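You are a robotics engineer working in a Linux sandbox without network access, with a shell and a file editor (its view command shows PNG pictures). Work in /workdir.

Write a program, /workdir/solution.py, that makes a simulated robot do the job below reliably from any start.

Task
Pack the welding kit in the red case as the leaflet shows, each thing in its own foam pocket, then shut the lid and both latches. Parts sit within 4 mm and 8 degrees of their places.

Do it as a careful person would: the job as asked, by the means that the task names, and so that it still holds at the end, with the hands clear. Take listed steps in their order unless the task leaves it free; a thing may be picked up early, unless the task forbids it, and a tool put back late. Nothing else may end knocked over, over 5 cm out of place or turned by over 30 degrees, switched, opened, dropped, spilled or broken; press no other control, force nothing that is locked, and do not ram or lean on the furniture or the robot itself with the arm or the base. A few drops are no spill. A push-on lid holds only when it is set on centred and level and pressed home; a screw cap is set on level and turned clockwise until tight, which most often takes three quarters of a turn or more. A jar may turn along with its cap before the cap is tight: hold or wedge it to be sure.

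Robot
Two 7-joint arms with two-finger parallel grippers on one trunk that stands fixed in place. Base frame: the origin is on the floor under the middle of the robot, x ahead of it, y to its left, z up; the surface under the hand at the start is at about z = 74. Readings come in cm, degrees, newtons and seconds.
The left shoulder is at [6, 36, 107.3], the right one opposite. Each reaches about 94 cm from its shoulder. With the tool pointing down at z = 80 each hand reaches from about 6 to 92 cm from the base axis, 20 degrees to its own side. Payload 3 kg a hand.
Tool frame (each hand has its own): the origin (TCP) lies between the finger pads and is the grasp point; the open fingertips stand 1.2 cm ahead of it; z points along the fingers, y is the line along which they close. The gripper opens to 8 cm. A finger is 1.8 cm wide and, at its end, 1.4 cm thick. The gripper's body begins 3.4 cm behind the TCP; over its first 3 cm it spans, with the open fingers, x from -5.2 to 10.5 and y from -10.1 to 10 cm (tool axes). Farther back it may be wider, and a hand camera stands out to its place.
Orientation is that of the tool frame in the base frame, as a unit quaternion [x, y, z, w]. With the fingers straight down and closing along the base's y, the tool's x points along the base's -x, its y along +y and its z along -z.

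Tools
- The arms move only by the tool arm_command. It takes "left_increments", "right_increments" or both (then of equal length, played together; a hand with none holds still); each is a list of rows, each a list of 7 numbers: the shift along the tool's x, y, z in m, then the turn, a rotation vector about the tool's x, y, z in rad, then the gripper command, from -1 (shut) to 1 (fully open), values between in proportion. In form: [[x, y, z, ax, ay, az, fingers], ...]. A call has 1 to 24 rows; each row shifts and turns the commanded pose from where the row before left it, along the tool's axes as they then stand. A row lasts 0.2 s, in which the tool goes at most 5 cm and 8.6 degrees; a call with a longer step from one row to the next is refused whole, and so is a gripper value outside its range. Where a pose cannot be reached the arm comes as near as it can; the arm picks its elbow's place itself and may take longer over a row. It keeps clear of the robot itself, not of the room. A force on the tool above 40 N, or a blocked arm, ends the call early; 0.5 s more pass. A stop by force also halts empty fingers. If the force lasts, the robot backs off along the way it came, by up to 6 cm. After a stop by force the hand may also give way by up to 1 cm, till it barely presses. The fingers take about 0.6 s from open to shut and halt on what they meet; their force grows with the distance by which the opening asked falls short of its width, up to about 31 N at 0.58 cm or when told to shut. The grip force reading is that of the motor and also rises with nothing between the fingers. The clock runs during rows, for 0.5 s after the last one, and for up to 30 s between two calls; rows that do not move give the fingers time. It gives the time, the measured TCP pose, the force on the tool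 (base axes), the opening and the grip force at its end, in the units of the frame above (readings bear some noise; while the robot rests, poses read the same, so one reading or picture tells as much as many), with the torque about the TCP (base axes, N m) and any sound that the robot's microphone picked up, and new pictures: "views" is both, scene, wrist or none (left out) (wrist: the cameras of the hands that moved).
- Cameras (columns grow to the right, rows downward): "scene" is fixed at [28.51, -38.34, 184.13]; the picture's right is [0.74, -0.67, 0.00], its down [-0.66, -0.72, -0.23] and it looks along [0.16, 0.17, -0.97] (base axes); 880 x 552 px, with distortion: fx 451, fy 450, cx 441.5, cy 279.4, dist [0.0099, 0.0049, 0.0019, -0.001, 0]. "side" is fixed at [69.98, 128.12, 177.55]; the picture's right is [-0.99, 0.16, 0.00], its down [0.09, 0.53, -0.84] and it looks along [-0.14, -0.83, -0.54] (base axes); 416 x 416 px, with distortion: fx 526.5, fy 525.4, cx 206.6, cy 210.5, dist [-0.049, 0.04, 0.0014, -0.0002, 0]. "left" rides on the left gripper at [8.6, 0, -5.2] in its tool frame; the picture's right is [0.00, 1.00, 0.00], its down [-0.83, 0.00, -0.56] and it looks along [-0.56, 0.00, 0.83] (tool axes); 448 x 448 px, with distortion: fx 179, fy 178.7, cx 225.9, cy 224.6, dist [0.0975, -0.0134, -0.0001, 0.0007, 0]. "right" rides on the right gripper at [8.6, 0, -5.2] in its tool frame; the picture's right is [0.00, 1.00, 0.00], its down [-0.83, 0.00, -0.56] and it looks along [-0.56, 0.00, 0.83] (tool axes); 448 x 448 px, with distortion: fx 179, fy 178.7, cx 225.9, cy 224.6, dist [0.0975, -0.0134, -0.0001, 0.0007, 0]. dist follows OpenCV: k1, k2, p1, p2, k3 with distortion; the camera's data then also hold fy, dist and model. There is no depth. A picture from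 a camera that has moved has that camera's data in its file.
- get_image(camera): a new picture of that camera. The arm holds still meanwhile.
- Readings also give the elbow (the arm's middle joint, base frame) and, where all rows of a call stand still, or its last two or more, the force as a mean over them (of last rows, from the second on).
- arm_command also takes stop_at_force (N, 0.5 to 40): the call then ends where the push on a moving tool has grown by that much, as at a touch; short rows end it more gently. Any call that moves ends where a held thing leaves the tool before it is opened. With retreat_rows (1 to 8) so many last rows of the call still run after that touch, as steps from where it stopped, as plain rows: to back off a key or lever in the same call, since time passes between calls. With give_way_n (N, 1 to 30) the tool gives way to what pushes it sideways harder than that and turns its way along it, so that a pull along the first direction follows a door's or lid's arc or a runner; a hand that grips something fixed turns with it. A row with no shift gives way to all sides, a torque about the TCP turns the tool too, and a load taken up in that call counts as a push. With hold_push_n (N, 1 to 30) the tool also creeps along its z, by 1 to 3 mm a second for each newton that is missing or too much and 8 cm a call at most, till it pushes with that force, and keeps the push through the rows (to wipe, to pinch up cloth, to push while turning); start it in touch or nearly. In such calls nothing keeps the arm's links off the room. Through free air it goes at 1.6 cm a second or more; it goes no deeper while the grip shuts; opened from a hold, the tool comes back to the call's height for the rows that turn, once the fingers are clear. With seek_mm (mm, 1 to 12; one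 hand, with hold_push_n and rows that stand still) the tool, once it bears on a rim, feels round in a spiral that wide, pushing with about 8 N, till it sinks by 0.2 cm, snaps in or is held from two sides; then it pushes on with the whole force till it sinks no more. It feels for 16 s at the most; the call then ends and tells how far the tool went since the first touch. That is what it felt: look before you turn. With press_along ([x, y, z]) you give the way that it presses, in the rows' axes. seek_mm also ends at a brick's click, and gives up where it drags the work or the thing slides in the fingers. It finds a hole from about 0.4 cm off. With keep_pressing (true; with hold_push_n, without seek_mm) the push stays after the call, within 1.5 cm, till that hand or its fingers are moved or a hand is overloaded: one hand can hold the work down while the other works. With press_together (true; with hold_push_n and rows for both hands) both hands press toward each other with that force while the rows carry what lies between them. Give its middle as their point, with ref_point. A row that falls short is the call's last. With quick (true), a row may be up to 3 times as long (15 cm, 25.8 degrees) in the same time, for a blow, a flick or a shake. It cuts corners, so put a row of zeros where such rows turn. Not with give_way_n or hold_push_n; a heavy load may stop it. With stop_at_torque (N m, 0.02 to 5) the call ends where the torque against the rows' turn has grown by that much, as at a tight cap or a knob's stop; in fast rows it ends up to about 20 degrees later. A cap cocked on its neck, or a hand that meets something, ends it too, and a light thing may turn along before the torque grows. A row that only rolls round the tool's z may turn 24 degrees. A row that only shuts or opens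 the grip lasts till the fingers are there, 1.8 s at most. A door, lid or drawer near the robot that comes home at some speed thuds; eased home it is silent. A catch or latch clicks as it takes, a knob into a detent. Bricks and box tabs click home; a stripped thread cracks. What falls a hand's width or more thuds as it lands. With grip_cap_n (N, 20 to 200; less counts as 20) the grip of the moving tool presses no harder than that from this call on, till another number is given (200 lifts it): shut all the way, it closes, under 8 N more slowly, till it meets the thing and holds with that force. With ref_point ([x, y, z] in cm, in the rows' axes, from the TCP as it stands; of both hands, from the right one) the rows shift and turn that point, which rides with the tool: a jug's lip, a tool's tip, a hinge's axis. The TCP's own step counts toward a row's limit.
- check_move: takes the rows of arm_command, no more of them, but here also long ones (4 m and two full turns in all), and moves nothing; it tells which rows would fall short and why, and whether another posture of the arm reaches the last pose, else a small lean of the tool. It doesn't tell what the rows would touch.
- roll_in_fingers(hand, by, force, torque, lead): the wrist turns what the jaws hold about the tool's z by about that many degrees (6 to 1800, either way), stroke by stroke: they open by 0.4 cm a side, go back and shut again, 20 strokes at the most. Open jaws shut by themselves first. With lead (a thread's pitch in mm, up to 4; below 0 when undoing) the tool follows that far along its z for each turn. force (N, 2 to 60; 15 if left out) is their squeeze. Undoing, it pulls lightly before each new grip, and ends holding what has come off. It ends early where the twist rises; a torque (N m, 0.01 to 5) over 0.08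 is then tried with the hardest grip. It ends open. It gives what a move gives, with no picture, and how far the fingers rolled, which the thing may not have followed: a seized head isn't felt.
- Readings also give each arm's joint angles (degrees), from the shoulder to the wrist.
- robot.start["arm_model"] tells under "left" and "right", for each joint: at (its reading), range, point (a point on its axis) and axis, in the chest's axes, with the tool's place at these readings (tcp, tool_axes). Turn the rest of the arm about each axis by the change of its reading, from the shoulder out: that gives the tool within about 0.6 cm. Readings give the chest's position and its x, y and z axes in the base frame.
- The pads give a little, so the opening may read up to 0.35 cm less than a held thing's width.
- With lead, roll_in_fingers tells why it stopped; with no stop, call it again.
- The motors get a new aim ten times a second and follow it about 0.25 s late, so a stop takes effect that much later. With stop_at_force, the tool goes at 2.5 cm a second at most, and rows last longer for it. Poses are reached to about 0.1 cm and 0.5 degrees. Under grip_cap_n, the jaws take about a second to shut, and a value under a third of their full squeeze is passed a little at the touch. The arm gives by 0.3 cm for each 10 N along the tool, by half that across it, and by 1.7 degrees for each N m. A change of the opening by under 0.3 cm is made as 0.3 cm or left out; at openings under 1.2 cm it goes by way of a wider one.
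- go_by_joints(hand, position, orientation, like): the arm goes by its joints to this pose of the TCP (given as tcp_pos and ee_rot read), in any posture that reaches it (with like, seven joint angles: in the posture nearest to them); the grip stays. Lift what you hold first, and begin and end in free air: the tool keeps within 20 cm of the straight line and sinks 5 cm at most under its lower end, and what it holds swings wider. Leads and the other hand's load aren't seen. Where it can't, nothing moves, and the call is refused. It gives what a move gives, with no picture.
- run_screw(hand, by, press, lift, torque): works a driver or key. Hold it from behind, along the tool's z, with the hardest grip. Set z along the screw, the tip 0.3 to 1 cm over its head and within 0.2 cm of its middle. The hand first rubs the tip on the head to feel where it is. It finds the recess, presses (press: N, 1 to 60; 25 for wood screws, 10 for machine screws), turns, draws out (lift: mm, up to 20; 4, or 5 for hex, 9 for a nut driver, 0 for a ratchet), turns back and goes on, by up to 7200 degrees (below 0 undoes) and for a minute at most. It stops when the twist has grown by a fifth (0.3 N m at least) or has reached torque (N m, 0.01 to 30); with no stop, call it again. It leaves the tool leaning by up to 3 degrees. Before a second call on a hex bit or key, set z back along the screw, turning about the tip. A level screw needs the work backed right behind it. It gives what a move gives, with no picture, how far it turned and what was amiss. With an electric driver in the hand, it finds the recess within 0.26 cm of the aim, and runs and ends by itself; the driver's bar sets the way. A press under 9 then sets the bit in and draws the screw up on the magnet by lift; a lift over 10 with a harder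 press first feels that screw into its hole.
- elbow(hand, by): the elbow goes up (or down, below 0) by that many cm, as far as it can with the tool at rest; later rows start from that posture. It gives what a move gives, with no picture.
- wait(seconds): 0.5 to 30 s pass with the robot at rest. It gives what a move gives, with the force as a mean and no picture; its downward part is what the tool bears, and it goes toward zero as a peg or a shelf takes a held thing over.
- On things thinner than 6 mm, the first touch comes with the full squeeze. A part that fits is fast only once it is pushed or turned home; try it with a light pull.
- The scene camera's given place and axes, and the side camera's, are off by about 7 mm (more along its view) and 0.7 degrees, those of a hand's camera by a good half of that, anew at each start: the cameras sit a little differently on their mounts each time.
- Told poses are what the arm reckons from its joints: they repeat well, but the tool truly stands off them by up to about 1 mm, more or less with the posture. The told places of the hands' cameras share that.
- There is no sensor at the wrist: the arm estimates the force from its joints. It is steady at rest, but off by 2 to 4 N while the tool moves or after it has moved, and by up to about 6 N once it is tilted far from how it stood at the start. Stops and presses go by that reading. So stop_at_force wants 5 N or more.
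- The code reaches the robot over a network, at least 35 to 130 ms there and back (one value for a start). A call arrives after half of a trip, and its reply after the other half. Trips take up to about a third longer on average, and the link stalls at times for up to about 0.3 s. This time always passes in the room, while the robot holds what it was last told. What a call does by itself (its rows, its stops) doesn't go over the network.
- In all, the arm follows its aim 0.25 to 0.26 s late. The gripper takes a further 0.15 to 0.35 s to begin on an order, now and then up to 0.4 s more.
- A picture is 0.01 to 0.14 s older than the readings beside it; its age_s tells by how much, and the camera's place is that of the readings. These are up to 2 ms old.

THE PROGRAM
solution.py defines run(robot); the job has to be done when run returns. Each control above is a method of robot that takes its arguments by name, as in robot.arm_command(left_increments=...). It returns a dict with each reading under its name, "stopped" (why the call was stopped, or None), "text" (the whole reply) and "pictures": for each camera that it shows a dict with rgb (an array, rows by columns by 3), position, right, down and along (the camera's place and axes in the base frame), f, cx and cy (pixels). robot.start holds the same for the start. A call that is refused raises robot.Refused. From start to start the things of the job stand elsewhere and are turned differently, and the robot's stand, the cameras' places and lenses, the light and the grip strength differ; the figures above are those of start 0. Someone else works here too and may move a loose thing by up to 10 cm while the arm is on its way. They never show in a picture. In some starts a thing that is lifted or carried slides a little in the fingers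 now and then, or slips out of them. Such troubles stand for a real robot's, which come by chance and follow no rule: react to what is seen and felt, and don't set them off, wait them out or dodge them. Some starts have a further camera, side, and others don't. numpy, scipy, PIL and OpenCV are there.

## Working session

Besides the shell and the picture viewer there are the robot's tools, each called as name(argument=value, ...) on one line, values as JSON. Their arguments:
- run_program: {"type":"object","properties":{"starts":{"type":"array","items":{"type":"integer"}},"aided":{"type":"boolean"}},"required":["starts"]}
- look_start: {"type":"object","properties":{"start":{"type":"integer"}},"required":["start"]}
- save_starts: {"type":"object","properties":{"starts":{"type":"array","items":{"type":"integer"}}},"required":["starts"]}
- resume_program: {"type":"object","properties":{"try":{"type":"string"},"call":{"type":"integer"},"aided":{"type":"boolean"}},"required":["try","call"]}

Start 0 reads:
time: 0.0
left_tcp_pos: [47.94, 7.45, 100.18]
left_ee_rot: [0.003, 1.0, 0.001, -0.001]
left_contact_force: [0.0, 0.0, 0.0]
left_ft_torque: [0.0, 0.0, 0.0]
left_width: 7.99
left_gripper_force: 0.0
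left_joint angles: [29.7, -1.9, 4.5, 131.7, 0.1, 50.3, 33.8]
left_elbow: [11.9, 31.91, 139.21]
right_tcp_pos: [52.03, -36.73, 108.93]
right_ee_rot: [-0.001, 1.0, 0.0, 0.001]
right_contact_force: [0.0, 0.0, 0.0]
right_ft_torque: [0.0, 0.0, 0.0]
right_width: 7.99
right_gripper_force: 0.0
right_joint angles: [-0.3, -15.8, -0.6, 133.2, -0.2, 62.6, -0.8]
right_elbow: [5.29, -36.09, 140.0]
chest position: [-0.01, 0.01, 107.3]
chest axes: [[1.0, 0.0, 0.0], [0.0, 1.0, 0.0], [0.0, 0.0, 1.0]]
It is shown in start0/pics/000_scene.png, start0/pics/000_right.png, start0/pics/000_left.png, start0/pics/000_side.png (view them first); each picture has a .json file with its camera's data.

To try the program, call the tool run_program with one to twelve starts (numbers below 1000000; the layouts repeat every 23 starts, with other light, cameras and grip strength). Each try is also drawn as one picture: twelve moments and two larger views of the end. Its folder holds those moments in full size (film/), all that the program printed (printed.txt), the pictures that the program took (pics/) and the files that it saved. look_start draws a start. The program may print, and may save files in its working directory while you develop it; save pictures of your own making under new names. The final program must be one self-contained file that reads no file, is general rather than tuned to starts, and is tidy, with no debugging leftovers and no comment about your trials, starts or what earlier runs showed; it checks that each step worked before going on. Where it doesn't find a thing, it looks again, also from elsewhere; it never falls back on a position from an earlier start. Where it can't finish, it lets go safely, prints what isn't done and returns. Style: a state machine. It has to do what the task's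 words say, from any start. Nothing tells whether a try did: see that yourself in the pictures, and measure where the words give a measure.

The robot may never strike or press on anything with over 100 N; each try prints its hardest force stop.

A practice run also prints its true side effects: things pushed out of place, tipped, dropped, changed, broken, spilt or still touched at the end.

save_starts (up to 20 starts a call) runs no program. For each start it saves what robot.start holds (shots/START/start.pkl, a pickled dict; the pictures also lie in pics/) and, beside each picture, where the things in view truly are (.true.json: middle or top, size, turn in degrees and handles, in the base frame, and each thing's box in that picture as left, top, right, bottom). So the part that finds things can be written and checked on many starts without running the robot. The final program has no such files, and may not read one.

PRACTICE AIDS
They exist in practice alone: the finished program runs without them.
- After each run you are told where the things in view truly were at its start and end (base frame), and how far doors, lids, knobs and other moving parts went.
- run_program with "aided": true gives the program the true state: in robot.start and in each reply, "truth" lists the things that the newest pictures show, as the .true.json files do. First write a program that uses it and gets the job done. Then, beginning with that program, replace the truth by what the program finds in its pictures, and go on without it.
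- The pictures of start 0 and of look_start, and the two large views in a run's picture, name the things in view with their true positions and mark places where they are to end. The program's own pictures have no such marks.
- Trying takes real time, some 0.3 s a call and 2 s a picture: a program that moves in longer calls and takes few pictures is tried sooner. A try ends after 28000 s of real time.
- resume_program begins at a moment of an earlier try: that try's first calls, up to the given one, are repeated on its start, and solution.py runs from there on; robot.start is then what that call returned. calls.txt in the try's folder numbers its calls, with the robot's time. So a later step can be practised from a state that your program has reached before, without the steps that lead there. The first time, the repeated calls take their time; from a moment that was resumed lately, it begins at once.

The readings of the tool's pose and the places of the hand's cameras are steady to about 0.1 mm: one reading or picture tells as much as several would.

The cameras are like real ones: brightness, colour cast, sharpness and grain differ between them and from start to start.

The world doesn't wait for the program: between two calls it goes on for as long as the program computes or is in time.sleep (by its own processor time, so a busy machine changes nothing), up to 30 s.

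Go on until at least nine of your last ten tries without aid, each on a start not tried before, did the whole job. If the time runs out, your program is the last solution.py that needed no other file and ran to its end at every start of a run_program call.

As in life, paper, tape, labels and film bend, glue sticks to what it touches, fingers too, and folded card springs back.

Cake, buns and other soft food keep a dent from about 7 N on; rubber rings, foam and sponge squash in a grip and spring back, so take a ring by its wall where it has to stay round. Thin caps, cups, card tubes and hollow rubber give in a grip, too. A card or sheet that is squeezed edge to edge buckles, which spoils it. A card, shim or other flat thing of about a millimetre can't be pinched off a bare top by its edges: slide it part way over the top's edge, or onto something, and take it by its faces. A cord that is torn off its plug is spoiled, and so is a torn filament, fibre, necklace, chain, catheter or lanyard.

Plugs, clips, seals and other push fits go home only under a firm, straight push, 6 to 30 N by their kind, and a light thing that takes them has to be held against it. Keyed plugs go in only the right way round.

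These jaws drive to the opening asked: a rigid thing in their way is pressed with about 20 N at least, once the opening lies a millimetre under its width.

```bash
cd /workdir; ls -laR . | head -60; cat start0/pics/*.json; nproc; free -g; python3 -V; pip list 2>/dev/null | head -60
```

```text
.:
total 16
drwxr-xr-x  4 agent agent 4096 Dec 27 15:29 .
drwxr-xr-x 22 root  root  4096 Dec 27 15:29 ..
drwxr-xr-x  2 agent agent 4096 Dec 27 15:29 pics
drwxr-xr-x  3 agent agent 4096 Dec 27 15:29 start0

./pics:
total 8
drwxr-xr-x 2 agent agent 4096 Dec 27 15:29 .
drwxr-xr-x 4 agent agent 4096 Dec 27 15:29 ..

./start0:
total 12
drwxr-xr-x 3 agent agent 4096 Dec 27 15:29 .
drwxr-xr-x 4 agent agent 4096 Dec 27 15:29 ..
drwxr-xr-x 2 agent agent 4096 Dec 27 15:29 pics

./start0/pics:
total 1576
drwxr-xr-x 2 agent agent   4096 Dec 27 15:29 .
drwxr-xr-x 3 agent agent   4096 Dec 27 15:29 ..
-rw-r--r-- 1 agent agent    270 Jan  1  1970 000_left.json
-rw-r--r-- 1 agent agent 279093 Jan  1  1970 000_left.png
-rw-r--r-- 1 agent agent    273 Jan  1  1970 000_right.json
-rw-r--r-- 1 agent agent 307409 Jan  1  1970 000_right.png
-rw-r--r-- 1 agent agent    274 Jan  1  1970 000_scene.json
-rw-r--r-- 1 agent agent 714428 Jan  1  1970 000_scene.png
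-rw-r--r-- 1 agent agent    273 Jan  1  1970 000_side.json
-rw-r--r-- 1 agent agent 277803 Jan  1  1970 000_side.png
{"position": [39.39, 7.49, 105.4], "right": [0.0046, 1.0, 0.0021], "down": [0.8269, -0.005, 0.5625], "along": [0.5625, -0.0009, -0.8269], "f": 179.0, "cx": 225.9, "cy": 224.6, "fy": 178.7, "dist": [0.0975, -0.0134, -0.0001, 0.0007, 0], "model": "radial", "age_s": 0.021}{"position": [43.37, -36.72, 114.09], "right": [-0.0019, 1.0, -0.0001], "down": [0.8255, 0.0016, 0.5644], "along": [0.5644, 0.001, -0.8255], "f": 179.0, "cx": 225.9, "cy": 224.6, "fy": 178.7, "dist": [0.0975, -0.0134, -0.0001, 0.0007, 0], "model": "radial", "age_s": 0.016}{"position": [28.51, -38.34, 184.13], "right": [0.7379, -0.6749, 0.0], "down": [-0.6562, -0.7175, -0.2337], "along": [0.1577, 0.1725, -0.9723], "f": 451.0, "cx": 441.5, "cy": 279.4, "fy": 450.0, "dist": [0.0099, 0.0049, 0.0019, -0.001, 0], "model": "radial", "age_s": 0.022}{"position": [69.98, 128.12, 177.55], "right": [-0.9864, 0.1642, 0.0], "down": [0.0888, 0.5336, -0.8411], "along": [-0.1381, -0.8297, -0.5409], "f": 526.5, "cx": 206.6, "cy": 210.5, "fy": 525.4, "dist": [-0.049, 0.04, 0.0014, -0.0002, 0], "model": "radial", "age_s": 0.025}2
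               total        used        free      shared  buff/cache   available
Mem:               3           0           3           0           0           3
Swap:              0           0           0
Python 3.13.15
```

View /workdir/start0/pics/000_scene.png

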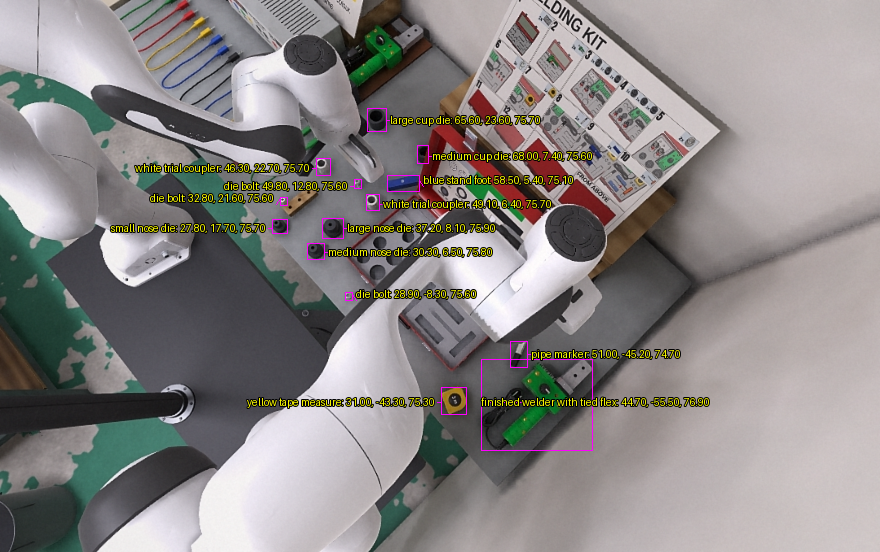

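View /workdir/start0/pics/000_right.png

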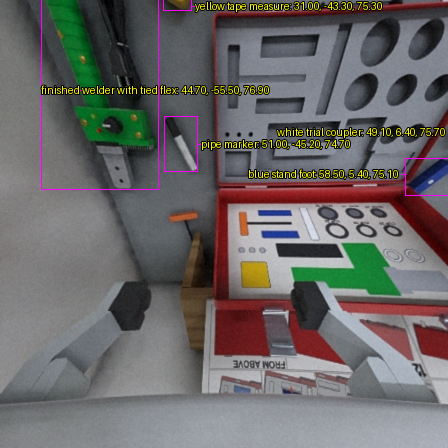

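View /workdir/start0/pics/000_left.png

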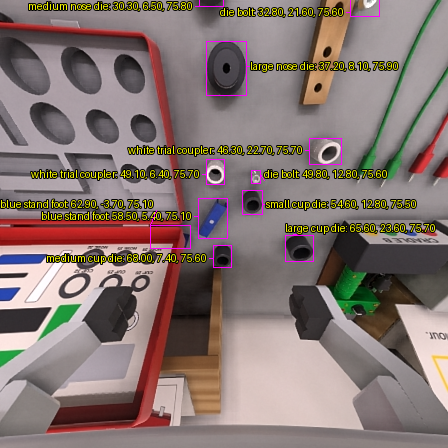

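View /workdir/start0/pics/000_side.png

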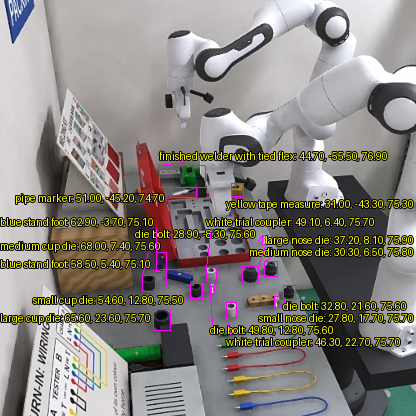

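save_starts(starts=[0,1,2,3,4,5,6,7,8,9,10,11])

```text
shots/0: start.pkl, pics/000_scene.true.json, pics/000_right.true.json, pics/000_left.true.json, pics/000_side.true.json
shots/1: start.pkl, pics/000_scene.true.json, pics/000_right.true.json, pics/000_left.true.json, pics/000_side.true.json
shots/2: start.pkl, pics/000_scene.true.json, pics/000_right.true.json, pics/000_left.true.json, pics/000_side.true.json
shots/3: start.pkl, pics/000_scene.true.json, pics/000_right.true.json, pics/000_left.true.json, pics/000_side.true.json
shots/4: start.pkl, pics/000_scene.true.json, pics/000_right.true.json, pics/000_left.true.json, pics/000_side.true.json
shots/5: start.pkl, pics/000_scene.true.json, pics/000_right.true.json, pics/000_left.true.json, pics/000_side.true.json
shots/6: start.pkl, pics/000_scene.true.json, pics/000_right.true.json, pics/000_left.true.json, pics/000_side.true.json
shots/7: start.pkl, pics/000_scene.true.json, pics/000_right.true.json, pics/000_left.true.json, pics/000_side.true.json
shots/8: start.pkl, pics/000_scene.true.json, pics/000_right.true.json, pics/000_left.true.json, pics/000_side.true.json
shots/9: start.pkl, pics/000_scene.true.json, pics/000_right.true.json, pics/000_left.true.json, pics/000_side.true.json
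shots/10: start.pkl, pics/000_scene.true.json, pics/000_right.true.json, pics/000_left.true.json, pics/000_side.true.json
shots/11: start.pkl, pics/000_scene.true.json, pics/000_right.true.json, pics/000_left.true.json, pics/000_side.true.json
```

```bash
cd /workdir; python3 -c "
import numpy, scipy, cv2, PIL; print(numpy.__version__, scipy.__version__, cv2.__version__, PIL.__version__)
try:
    import matplotlib; print(matplotlib.__version__)
except Exception as e: print(e)
"; ls -R shots | head -40
```

```text
2.3.5 1.16.1 4.12.0 12.3.0
No module named 'matplotlib'
shots:
0
1
10
11
2
3
4
5
6
7
8
9

shots/0:
pics
start.pkl

shots/0/pics:
000_left.json
000_left.png
000_left.true.json
000_right.json
000_right.png
000_right.true.json
000_scene.json
000_scene.png
000_scene.true.json
000_side.json
000_side.png
000_side.true.json

shots/1:
pics
start.pkl

shots/1/pics:
000_left.json
000_left.png
000_left.true.json
```

```bash
cd /workdir; cat shots/0/pics/000_scene.true.json; echo; cat shots/0/pics/000_right.true.json; echo; cat shots/0/pics/000_left.true.json; echo;  python3 -c "
import pickle
s=pickle.load(open('shots/0/start.pkl','rb'))
for k,v in s.items():
    if k=='pictures':
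        for c,p in v.items(): print(c,{a:(b if a!='rgb' else b.shape) for a,b in p.items()})
    else: print(k,v)
"
```

```text
{"time_s": 0.0, "things": [{"name": "finished welder with tied flex", "centre": [44.7, -55.5, 76.9], "size": [29.2, 10.4, 5.8], "yaw": 179.0, "tilt": 0, "foot_top_z": [74.0, 79.9], "box": [481, 359, 592, 450]}, {"name": "small cup die", "centre": [54.6, 12.8, 75.5], "size": [3.2, 3.2, 3.1], "yaw": -18.0, "tilt": 0, "foot_top_z": [74.0, 77.1]}, {"name": "small nose die", "centre": [27.8, 17.7, 75.7], "size": [3.2, 3.2, 3.5], "yaw": 136.0, "tilt": 0, "foot_top_z": [74.0, 77.5], "box": [272, 219, 287, 233]}, {"name": "medium cup die", "centre": [68.0, 7.4, 75.6], "size": [3.8, 3.8, 3.2], "yaw": 143.0, "tilt": 0, "foot_top_z": [74.0, 77.2], "box": [417, 145, 428, 163]}, {"name": "medium nose die", "centre": [30.3, 6.5, 75.8], "size": [3.8, 3.8, 3.6], "yaw": 162.0, "tilt": 0, "foot_top_z": [74.0, 77.6], "box": [307, 243, 324, 259]}, {"name": "large cup die", "centre": [65.6, 23.6, 75.7], "size": [4.6, 4.6, 3.4], "yaw": -96.0, "tilt": 0, "foot_top_z": [74.0, 77.4], "box": [367, 108, 386, 131]}, {"name": "large nose die", "centre": [37.2, 8.1, 75.9], "size": [4.6, 4.6, 3.8], "yaw": -159.0, "tilt": 0, "foot_top_z": [74.0, 77.8], "box": [322, 218, 343, 238]}, {"name": "die bolt", "centre": [28.9, -8.3, 75.6], "size": [1.3, 1.3, 3.3], "yaw": -85.0, "tilt": 0, "foot_top_z": [74.0, 77.3], "box": [345, 292, 352, 300]}, {"name": "die bolt", "centre": [32.8, 21.6, 75.6], "size": [1.3, 1.3, 3.3], "yaw": -173.0, "tilt": 0, "foot_top_z": [74.0, 77.3], "box": [280, 197, 287, 205]}, {"name": "die bolt", "centre": [49.8, 12.8, 75.6], "size": [1.3, 1.3, 3.3], "yaw": 63.0, "tilt": 0, "foot_top_z": [74.0, 77.3], "box": [354, 179, 361, 188]}, {"name": "white trial coupler",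 "centre": [46.3, 22.7, 75.7], "size": [2.9, 2.9, 3.4], "yaw": -27.0, "tilt": 0, "foot_top_z": [74.0, 77.4], "box": [316, 158, 330, 175]}, {"name": "white trial coupler", "centre": [49.1, 6.4, 75.7], "size": [2.9, 2.9, 3.4], "yaw": -142.0, "tilt": 0, "foot_top_z": [74.0, 77.4], "box": [366, 194, 379, 210]}, {"name": "blue stand foot", "centre": [58.5, 5.4, 75.1], "size": [8.0, 2.0, 2.2], "yaw": -30.0, "tilt": 0, "foot_top_z": [74.0, 76.2], "box": [387, 175, 419, 191]}, {"name": "blue stand foot", "centre": [62.9, -3.7, 75.1], "size": [8.0, 2.0, 2.2], "yaw": -110.0, "tilt": 0, "foot_top_z": [74.0, 76.2]}, {"name": "yellow tape measure", "centre": [31.0, -43.3, 75.3], "size": [5.0, 5.0, 2.6], "yaw": -111.0, "tilt": 0, "foot_top_z": [74.0, 76.6], "box": [441, 387, 466, 414]}, {"name": "pipe marker", "centre": [51.0, -45.2, 74.7], "size": [1.5, 10.0, 1.5], "yaw": 112.0, "tilt": 0, "foot_top_z": [74.0, 75.5], "box": [510, 341, 527, 367]}]}
{"time_s": 0.0, "things": [{"name": "finished welder with tied flex", "centre": [44.7, -55.5, 76.9], "size": [29.2, 10.4, 5.8], "yaw": 179.0, "tilt": 0, "foot_top_z": [74.0, 79.9], "box": [41, -10, 158, 189]}, {"name": "small cup die", "centre": [54.6, 12.8, 75.5], "size": [3.2, 3.2, 3.1], "yaw": -18.0, "tilt": 0, "foot_top_z": [74.0, 77.1]}, {"name": "small nose die", "centre": [27.8, 17.7, 75.7], "size": [3.2, 3.2, 3.5], "yaw": 136.0, "tilt": 0, "foot_top_z": [74.0, 77.5]}, {"name": "medium cup die", "centre": [68.0, 7.4, 75.6], "size": [3.8, 3.8, 3.2], "yaw": 143.0, "tilt": 0, "foot_top_z": [74.0, 77.2]}, {"name": "medium nose die", "centre": [30.3, 6.5, 75.8], "size": [3.8, 3.8, 3.6], "yaw": 162.0, "tilt": 0, "foot_top_z": [74.0, 77.6]}, {"name": "large cup die", "centre": [65.6, 23.6, 75.7], "size": [4.6, 4.6, 3.4], "yaw": -96.0, "tilt":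 0, "foot_top_z": [74.0, 77.4]}, {"name": "large nose die", "centre": [37.2, 8.1, 75.9], "size": [4.6, 4.6, 3.8], "yaw": -159.0, "tilt": 0, "foot_top_z": [74.0, 77.8]}, {"name": "die bolt", "centre": [28.9, -8.3, 75.6], "size": [1.3, 1.3, 3.3], "yaw": -85.0, "tilt": 0, "foot_top_z": [74.0, 77.3]}, {"name": "die bolt", "centre": [32.8, 21.6, 75.6], "size": [1.3, 1.3, 3.3], "yaw": -173.0, "tilt": 0, "foot_top_z": [74.0, 77.3]}, {"name": "die bolt", "centre": [49.8, 12.8, 75.6], "size": [1.3, 1.3, 3.3], "yaw": 63.0, "tilt": 0, "foot_top_z": [74.0, 77.3]}, {"name": "white trial coupler", "centre": [46.3, 22.7, 75.7], "size": [2.9, 2.9, 3.4], "yaw": -27.0, "tilt": 0, "foot_top_z": [74.0, 77.4]}, {"name": "white trial coupler", "centre": [49.1, 6.4, 75.7], "size": [2.9, 2.9, 3.4], "yaw": -142.0, "tilt": 0, "foot_top_z": [74.0, 77.4], "box": [452, 125, 456, 136]}, {"name": "blue stand foot", "centre": [58.5, 5.4, 75.1], "size": [8.0, 2.0, 2.2], "yaw": -30.0, "tilt": 0, "foot_top_z": [74.0, 76.2], "box": [405, 158, 455, 195]}, {"name": "blue stand foot", "centre": [62.9, -3.7, 75.1], "size": [8.0, 2.0, 2.2], "yaw": -110.0, "tilt": 0, "foot_top_z": [74.0, 76.2]}, {"name": "yellow tape measure", "centre": [31.0, -43.3, 75.3], "size": [5.0, 5.0, 2.6], "yaw": -111.0, "tilt": 0, "foot_top_z": [74.0, 76.6], "box": [163, -3, 191, 10]}, {"name": "pipe marker", "centre": [51.0, -45.2, 74.7], "size": [1.5, 10.0, 1.5], "yaw": 112.0, "tilt": 0, "foot_top_z": [74.0, 75.5], "box": [164, 116, 197, 171]}]}
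{"time_s": 0.0, "things": [{"name": "finished welder with tied flex", "centre": [44.7, -55.5, 76.9], "size": [29.2, 10.4, 5.8], "yaw": 179.0, "tilt": 0, "foot_top_z": [74.0, 79.9]}, {"name": "small cup die", "centre": [54.6, 12.8, 75.5], "size": [3.2, 3.2, 3.1], "yaw": -18.0, "tilt": 0, "foot_top_z": [74.0, 77.1], "box": [242, 190, 262, 214]}, {"name": "small nose die", "centre": [27.8, 17.7, 75.7], "size": [3.2, 3.2, 3.5], "yaw": 136.0, "tilt": 0, "foot_top_z": [74.0, 77.5]}, {"name": "medium cup die", "centre": [68.0, 7.4, 75.6], "size": [3.8, 3.8, 3.2], "yaw": 143.0, "tilt": 0, "foot_top_z": [74.0, 77.2], "box": [213, 245, 231, 267]}, {"name": "medium nose die", "centre": [30.3, 6.5, 75.8], "size": [3.8, 3.8, 3.6], "yaw": 162.0, "tilt": 0, "foot_top_z": [74.0, 77.6], "box": [199, -2, 223, 6]}, {"name": "large cup die", "centre": [65.6, 23.6, 75.7], "size": [4.6, 4.6, 3.4], "yaw": -96.0, "tilt": 0, "foot_top_z": [74.0, 77.4], "box": [285, 235, 313, 261]}, {"name": "large nose die", "centre": [37.2, 8.1, 75.9], "size": [4.6, 4.6, 3.8], "yaw": -159.0, "tilt": 0, "foot_top_z": [74.0, 77.8], "box": [206, 41, 246, 95]}, {"name": "die bolt", "centre": [28.9, -8.3, 75.6], "size": [1.3, 1.3, 3.3], "yaw": -85.0, "tilt": 0, "foot_top_z": [74.0, 77.3]}, {"name": "die bolt", "centre": [32.8, 21.6, 75.6], "size": [1.3, 1.3, 3.3], "yaw": -173.0, "tilt": 0, "foot_top_z": [74.0, 77.3], "box": [350, -8, 379, 16]}, {"name": "die bolt", "centre": [49.8, 12.8, 75.6], "size": [1.3, 1.3, 3.3], "yaw": 63.0, "tilt": 0, "foot_top_z": [74.0, 77.3], "box": [251, 170, 260, 183]}, {"name": "white trial coupler", "centre": [46.3, 22.7, 75.7], "size": [2.9, 2.9, 3.4], "yaw": -27.0, "tilt": 0, "foot_top_z": [74.0, 77.4], "box": [309, 138, 341, 164]}, {"name": "white trial coupler", "centre": [49.1, 6.4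, 75.7], "size": [2.9, 2.9, 3.4], "yaw": -142.0, "tilt": 0, "foot_top_z": [74.0, 77.4], "box": [206, 159, 224, 184]}, {"name": "blue stand foot", "centre": [58.5, 5.4, 75.1], "size": [8.0, 2.0, 2.2], "yaw": -30.0, "tilt": 0, "foot_top_z": [74.0, 76.2], "box": [198, 198, 227, 238]}, {"name": "blue stand foot", "centre": [62.9, -3.7, 75.1], "size": [8.0, 2.0, 2.2], "yaw": -110.0, "tilt": 0, "foot_top_z": [74.0, 76.2], "box": [150, 225, 190, 248]}, {"name": "yellow tape measure", "centre": [31.0, -43.3, 75.3], "size": [5.0, 5.0, 2.6], "yaw": -111.0, "tilt": 0, "foot_top_z": [74.0, 76.6]}, {"name": "pipe marker", "centre": [51.0, -45.2, 74.7], "size": [1.5, 10.0, 1.5], "yaw": 112.0, "tilt": 0, "foot_top_z": [74.0, 75.5]}]}
stopped None
text time: 0.0
left_tcp_pos: [47.94, 7.45, 100.18]
left_ee_rot: [0.003, 1.0, 0.001, -0.001]
left_contact_force: [0.0, 0.0, 0.0]
left_ft_torque: [0.0, 0.0, 0.0]
left_width: 7.99
left_gripper_force: 0.0
left_joint angles: [29.7, -1.9, 4.5, 131.7, 0.1, 50.3, 33.8]
left_elbow: [11.9, 31.91, 139.21]
right_tcp_pos: [52.03, -36.73, 108.93]
right_ee_rot: [-0.001, 1.0, 0.0, 0.001]
right_contact_force: [0.0, 0.0, 0.0]
right_ft_torque: [0.0, 0.0, 0.0]
right_width: 7.99
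right_gripper_force: 0.0
right_joint angles: [-0.3, -15.8, -0.6, 133.2, -0.2, 62.6, -0.8]
right_elbow: [5.29, -36.09, 140.0]
chest position: [-0.01, 0.01, 107.3]
chest axes: [[1.0, 0.0, 0.0], [0.0, 1.0, 0.0], [0.0, 0.0, 1.0]]
time 0.0
left_tcp_pos [47.94, 7.45, 100.18]
left_ee_rot [0.003, 1.0, 0.001, -0.001]
left_contact_force [0.0, 0.0, 0.0]
left_ft_torque [0.0, 0.0, 0.0]
left_width 7.99
left_gripper_force 0.0
left_joint angles [29.7, -1.9, 4.5, 131.7, 0.1, 50.3, 33.8]
left_elbow [11.9, 31.91, 139.21]
right_tcp_pos [52.03, -36.73, 108.93]
right_ee_rot [-0.001, 1.0, 0.0, 0.001]
right_contact_force [0.0, 0.0, 0.0]
right_ft_torque [0.0, 0.0, 0.0]
right_width 7.99
right_gripper_force 0.0
right_joint angles [-0.3, -15.8, -0.6, 133.2, -0.2, 62.6, -0.8]
right_elbow [5.29, -36.09, 140.0]
chest position [-0.01, 0.01, 107.3]
chest axes [[1.0, 0.0, 0.0], [0.0, 1.0, 0.0], [0.0, 0.0, 1.0]]
scene {'position': array([ 28.51, -38.34, 184.13]), 'right': array([ 0.7379, -0.6749,  0.    ]), 'down': array([-0.6562, -0.7175, -0.2337]), 'along': array([ 0.1577,  0.1725, -0.9723]), 'f': 451.0, 'cx': 441.5, 'cy': 279.4, 'fy': 450.0, 'dist': array([ 0.0099,  0.0049,  0.0019, -0.001 ,  0.    ]), 'model': 'radial', 'age_s': 0.022, 'rgb': (552, 880, 3)}
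right {'position': array([ 43.37, -36.72, 114.09]), 'right': array([-1.9e-03,  1.0e+00, -1.0e-04]), 'down': array([0.8255, 0.0016, 0.5644]), 'along': array([ 0.5644,  0.001 , -0.8255]), 'f': 179.0, 'cx': 225.9, 'cy': 224.6, 'fy': 178.7, 'dist': array([ 0.0975, -0.0134, -0.0001,  0.0007,  0.    ]), 'model': 'radial', 'age_s': 0.016, 'rgb': (448, 448, 3)}
left {'position': array([ 39.39,   7.49, 105.4 ]), 'right': array([0.0046, 1.    , 0.0021]), 'down': array([ 0.8269, -0.005 ,  0.5625]), 'along': array([ 0.5625, -0.0009, -0.8269]), 'f': 179.0, 'cx': 225.9, 'cy': 224.6, 'fy': 178.7, 'dist': array([ 0.0975, -0.0134, -0.0001,  0.0007,  0.    ]), 'model': 'radial', 'age_s': 0.021, 'rgb': (448, 448, 3)}
side {'position': array([ 69.98, 128.12, 177.55]), 'right': array([-0.9864,  0.1642,  0.    ]), 'down': array([ 0.0888,  0.5336, -0.8411]), 'along': array([-0.1381, -0.8297, -0.5409]), 'f': 526.5, 'cx': 206.6, 'cy': 210.5, 'fy': 525.4, 'dist': array([-0.049 ,  0.04  ,  0.0014, -0.0002,  0.    ]), 'model': 'radial', 'age_s': 0.025, 'rgb': (416, 416, 3)}
arm_model {'left': {'at': [29.74, -1.9, 4.49, 131.71, 0.09, 50.31, 33.84], 'range': [[-164.0, 164.0], [-99.0, 99.0], [-164.0, 164.0], [6.0, 174.0], [-164.0, 164.0], [-33.0, 179.0], [-209.0, 119.0]], 'point': [[6.0, 36.0, 0.0], [6.0, 36.0, 0.0], [5.09, 36.52, 31.58], [11.91, 31.88, 31.85], [40.69, 12.36, 13.6], [40.69, 12.36, 13.6], [47.96, 7.44, 2.88]], 'axis': [[0.0, 0.0, -1.0], [0.496, 0.8683, 0.0], [0.0287, -0.0164, -0.9995], [0.5625, 0.8268, 0.0026], [-0.6359, 0.4307, 0.6404], [0.5617, 0.8274, 0.0014], [0.0011, -0.0024, 1.0]], 'slides': [False, False, False, False, False, False, False], 'tcp': [47.94, 7.46, -7.12], 'tool_axes': [[-1.0, 0.0057, 0.0012], [0.0057, 1.0, 0.0024], [-0.0011, 0.0024, -1.0]]}, 'right': {'at': [-0.27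, -15.83, -0.64, 133.18, -0.18, 62.58, -0.85], 'range': [[-164.0, 164.0], [-99.0, 99.0], [-164.0, 164.0], [6.0, 174.0], [-164.0, 164.0], [-33.0, 179.0], [-209.0, 119.0]], 'point': [[6.0, -36.0, 0.0], [6.0, -36.0, 0.0], [-2.62, -35.96, 30.4], [5.32, -36.09, 32.65], [43.21, -36.64, 22.34], [43.21, -36.64, 22.34], [52.02, -36.76, 11.64]], 'axis': [[0.0, 0.0, 1.0], [0.0046, 1.0, 0.0], [-0.2727, 0.0013, 0.9621], [0.0153, 0.9999, 0.003], [0.8881, -0.0122, -0.4595], [0.0139, 0.9999, 0.0002], [0.0011, 0.0002, -1.0]], 'slides': [False, False, False, False, False, False, False], 'tcp': [52.03, -36.75, 1.64], 'tool_axes': [[-1.0, -0.0009, -0.0011], [-0.0009, 1.0, 0.0002], [0.0011, 0.0002, -1.0]]}}
```

save_starts(starts=[12,13,14,15,16,17,18,19,20,21,22])

```text
shots/12: start.pkl, pics/000_scene.true.json, pics/000_right.true.json, pics/000_left.true.json, pics/000_side.true.json
shots/13: start.pkl, pics/000_scene.true.json, pics/000_right.true.json, pics/000_left.true.json, pics/000_side.true.json
shots/14: start.pkl, pics/000_scene.true.json, pics/000_right.true.json, pics/000_left.true.json, pics/000_side.true.json
shots/15: start.pkl, pics/000_scene.true.json, pics/000_right.true.json, pics/000_left.true.json, pics/000_side.true.json
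shots/16: start.pkl, pics/000_scene.true.json, pics/000_right.true.json, pics/000_left.true.json, pics/000_side.true.json
shots/17: start.pkl, pics/000_scene.true.json, pics/000_right.true.json, pics/000_left.true.json, pics/000_side.true.json
shots/18: start.pkl, pics/000_scene.true.json, pics/000_right.true.json, pics/000_left.true.json, pics/000_side.true.json
shots/19: start.pkl, pics/000_scene.true.json, pics/000_right.true.json, pics/000_left.true.json, pics/000_side.true.json
shots/20: start.pkl, pics/000_scene.true.json, pics/000_right.true.json, pics/000_left.true.json, pics/000_side.true.json
shots/21: start.pkl, pics/000_scene.true.json, pics/000_right.true.json, pics/000_left.true.json, pics/000_side.true.json
shots/22: start.pkl, pics/000_scene.true.json, pics/000_right.true.json, pics/000_left.true.json, pics/000_side.true.json
```

```bash
cd /workdir; mkdir -p tmp; cat > tmp/mont.py <<'E'
import sys,cv2,numpy as np
def mont(files,cols,out,scale=1.0,labels=None):
    ims=[cv2.imread(f) if isinstance(f,str) else f for f in files]
    ims=[cv2.resize(i,None,fx=scale,fy=scale,interpolation=cv2.INTER_CUBIC if scale>1 else cv2.INTER_AREA) for i in ims]
    h=max(i.shape[0] for i in ims); w=max(i.shape[1] for i in ims)
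    rows=(len(ims)+cols-1)//cols
    M=np.zeros((rows*h,cols*w,3),np.uint8)
    for k,i in enumerate(ims):
        r,c=divmod(k,cols); M[r*h:r*h+i.shape[0],c*w:c*w+i.shape[1]]=i
        if labels: cv2.putText(M,str(labels[k]),(c*w+4,r*h+16),0,0.5,(0,255,255),1)
    cv2.imwrite(out,M)
E
python3 -c "
import sys; sys.path.insert(0,'tmp')
from mont import *
mont([f'shots/{i}/pics/000_scene.png' for i in range(0,4)],2,'tmp/a.png',labels=range(0,4))
mont([f'shots/{i}/pics/000_scene.png' for i in range(4,8)],2,'tmp/b.png',labels=range(4,8))
"
python3 - <<'E'
import json,pickle
for i in range(23):
    s=pickle.load(open(f'/workdir/shots/{i}/start.pkl','rb'))
    t=json.load(open(f'/workdir/shots/{i}/pics/000_scene.true.json'))['things']
    print(i,list(s['pictures']),s['left_tcp_pos'],s['right_tcp_pos'],s['chest position'],s['pictures']['scene']['position'],len(t),t[0]['foot_top_z'])
E
```

```text
0 ['scene', 'right', 'left', 'side'] [47.94, 7.45, 100.18] [52.03, -36.73, 108.93] [-0.01, 0.01, 107.3] [ 28.51 -38.34 184.13] 16 [74.0, 79.9]
1 ['scene', 'right', 'left', 'side'] [54.29, 10.46, 108.0] [54.28, -42.28, 99.75] [0.01, 0.01, 107.32] [ 76.78 -41.98 184.53] 16 [74.0, 79.9]
2 ['scene', 'right', 'left', 'side'] [52.66, 2.62, 102.61] [52.4, -38.39, 105.5] [0.01, -0.01, 107.31] [ 38.12 -44.56 188.43] 16 [74.0, 79.9]
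3 ['scene', 'right', 'left', 'side'] [65.93, 15.75, 98.25] [47.87, -21.12, 105.25] [-0.02, -0.01, 107.31] [ -8.1   -0.85 150.55] 16 [74.0, 79.9]
4 ['scene', 'right', 'left', 'side'] [45.17, 25.17, 99.73] [49.49, -16.84, 104.48] [0.0, -0.01, 107.29] [ 42.98 -13.73 189.76] 16 [74.0, 79.9]
5 ['scene', 'right', 'left', 'side'] [48.88, 27.65, 107.32] [45.93, -15.58, 100.43] [0.01, 0.0, 107.3] [ 33.39  -8.92 193.71] 16 [74.0, 79.9]
6 ['scene', 'right', 'left', 'side'] [61.69, 29.13, 107.94] [53.86, -20.14, 108.84] [0.01, -0.0, 107.29] [ 31.98 -29.46 224.42] 16 [74.0, 79.9]
7 ['scene', 'right', 'left', 'side'] [62.75, 30.5, 101.82] [65.59, -12.14, 104.34] [0.0, 0.0, 107.3] [ 12.54 -26.9  221.46] 16 [74.0, 79.9]
8 ['scene', 'right', 'left', 'side'] [55.16, 14.67, 108.87] [47.6, -30.21, 106.03] [0.0, 0.01, 107.3] [  8.2  -23.23 224.35] 16 [74.0, 79.9]
9 ['scene', 'right', 'left', 'side'] [61.37, 26.26, 107.64] [51.32, -17.68, 98.48] [-0.0, -0.0, 107.3] [ 28.59 -32.93 193.62] 16 [74.0, 79.9]
10 ['scene', 'right', 'left', 'side'] [61.21, 28.09, 107.97] [62.28, -20.57, 98.89] [-0.01, 0.01, 107.3] [ 35.18 -34.86 190.03] 16 [74.0, 79.9]
11 ['scene', 'right', 'left', 'side'] [57.87, 12.78, 102.21] [52.22, -36.68, 101.28] [0.01, 0.0, 107.3] [ 47.33 -33.57 189.04] 16 [74.0, 79.9]
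12 ['scene', 'right', 'left', 'side'] [48.84, 21.54, 106.95] [56.17, -24.04, 99.14] [0.02, -0.02, 107.3] [ 29.9  -19.66 193.38] 16 [74.0, 79.9]
13 ['scene', 'right', 'left', 'side'] [61.69, -3.05, 102.83] [50.71, -42.36, 98.04] [0.02, -0.01, 107.3] [ 33.86 -47.56 191.13] 16 [74.0, 79.9]
14 ['scene', 'right', 'left', 'side'] [54.73, 17.27, 104.65] [61.73, -26.69, 107.03] [-0.01, 0.03, 107.29] [ -8.65  -0.57 149.8 ] 16 [74.0, 79.9]
15 ['scene', 'right', 'left', 'side'] [60.11, 27.32, 108.96] [48.43, -20.16, 107.2] [-0.01, 0.01, 107.29] [ 39.56  -8.95 185.43] 16 [74.0, 79.9]
16 ['scene', 'right', 'left', 'side'] [67.07, 15.1, 102.4] [57.35, -34.34, 99.24] [0.01, -0.01, 107.31] [ 26.15 -22.55 190.14] 16 [74.0, 79.9]
17 ['scene', 'right', 'left', 'side'] [48.33, 4.39, 102.83] [57.67, -36.22, 104.81] [0.02, -0.0, 107.31] [  1.81  10.41 224.14] 16 [74.0, 79.9]
18 ['scene', 'right', 'left', 'side'] [51.29, 5.43, 98.7] [53.69, -44.65, 99.37] [0.0, -0.02, 107.29] [ 20.53 -36.34 226.56] 16 [74.0, 79.9]
19 ['scene', 'right', 'left', 'side'] [51.49, 17.47, 107.06] [63.49, -27.85, 98.62] [-0.01, 0.02, 107.29] [ 60.73 -12.95 230.57] 16 [74.0, 79.9]
20 ['scene', 'right', 'left', 'side'] [40.83, -4.36, 107.07] [37.77, -38.89, 108.79] [0.01, -0.0, 107.3] [ 13.96 -46.02 222.78] 16 [74.0, 79.9]
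21 ['scene', 'right', 'left', 'side'] [49.42, 25.38, 102.58] [48.41, -20.23, 101.82] [-0.0, -0.01, 107.31] [ 43.93 -23.76 193.25] 16 [74.0, 79.9]
22 ['scene', 'right', 'left', 'side'] [51.4, 11.07, 100.39] [52.62, -32.42, 106.15] [-0.01, 0.01, 107.3] [ 29.51 -50.28 220.1 ] 16 [74.0, 79.9]
```

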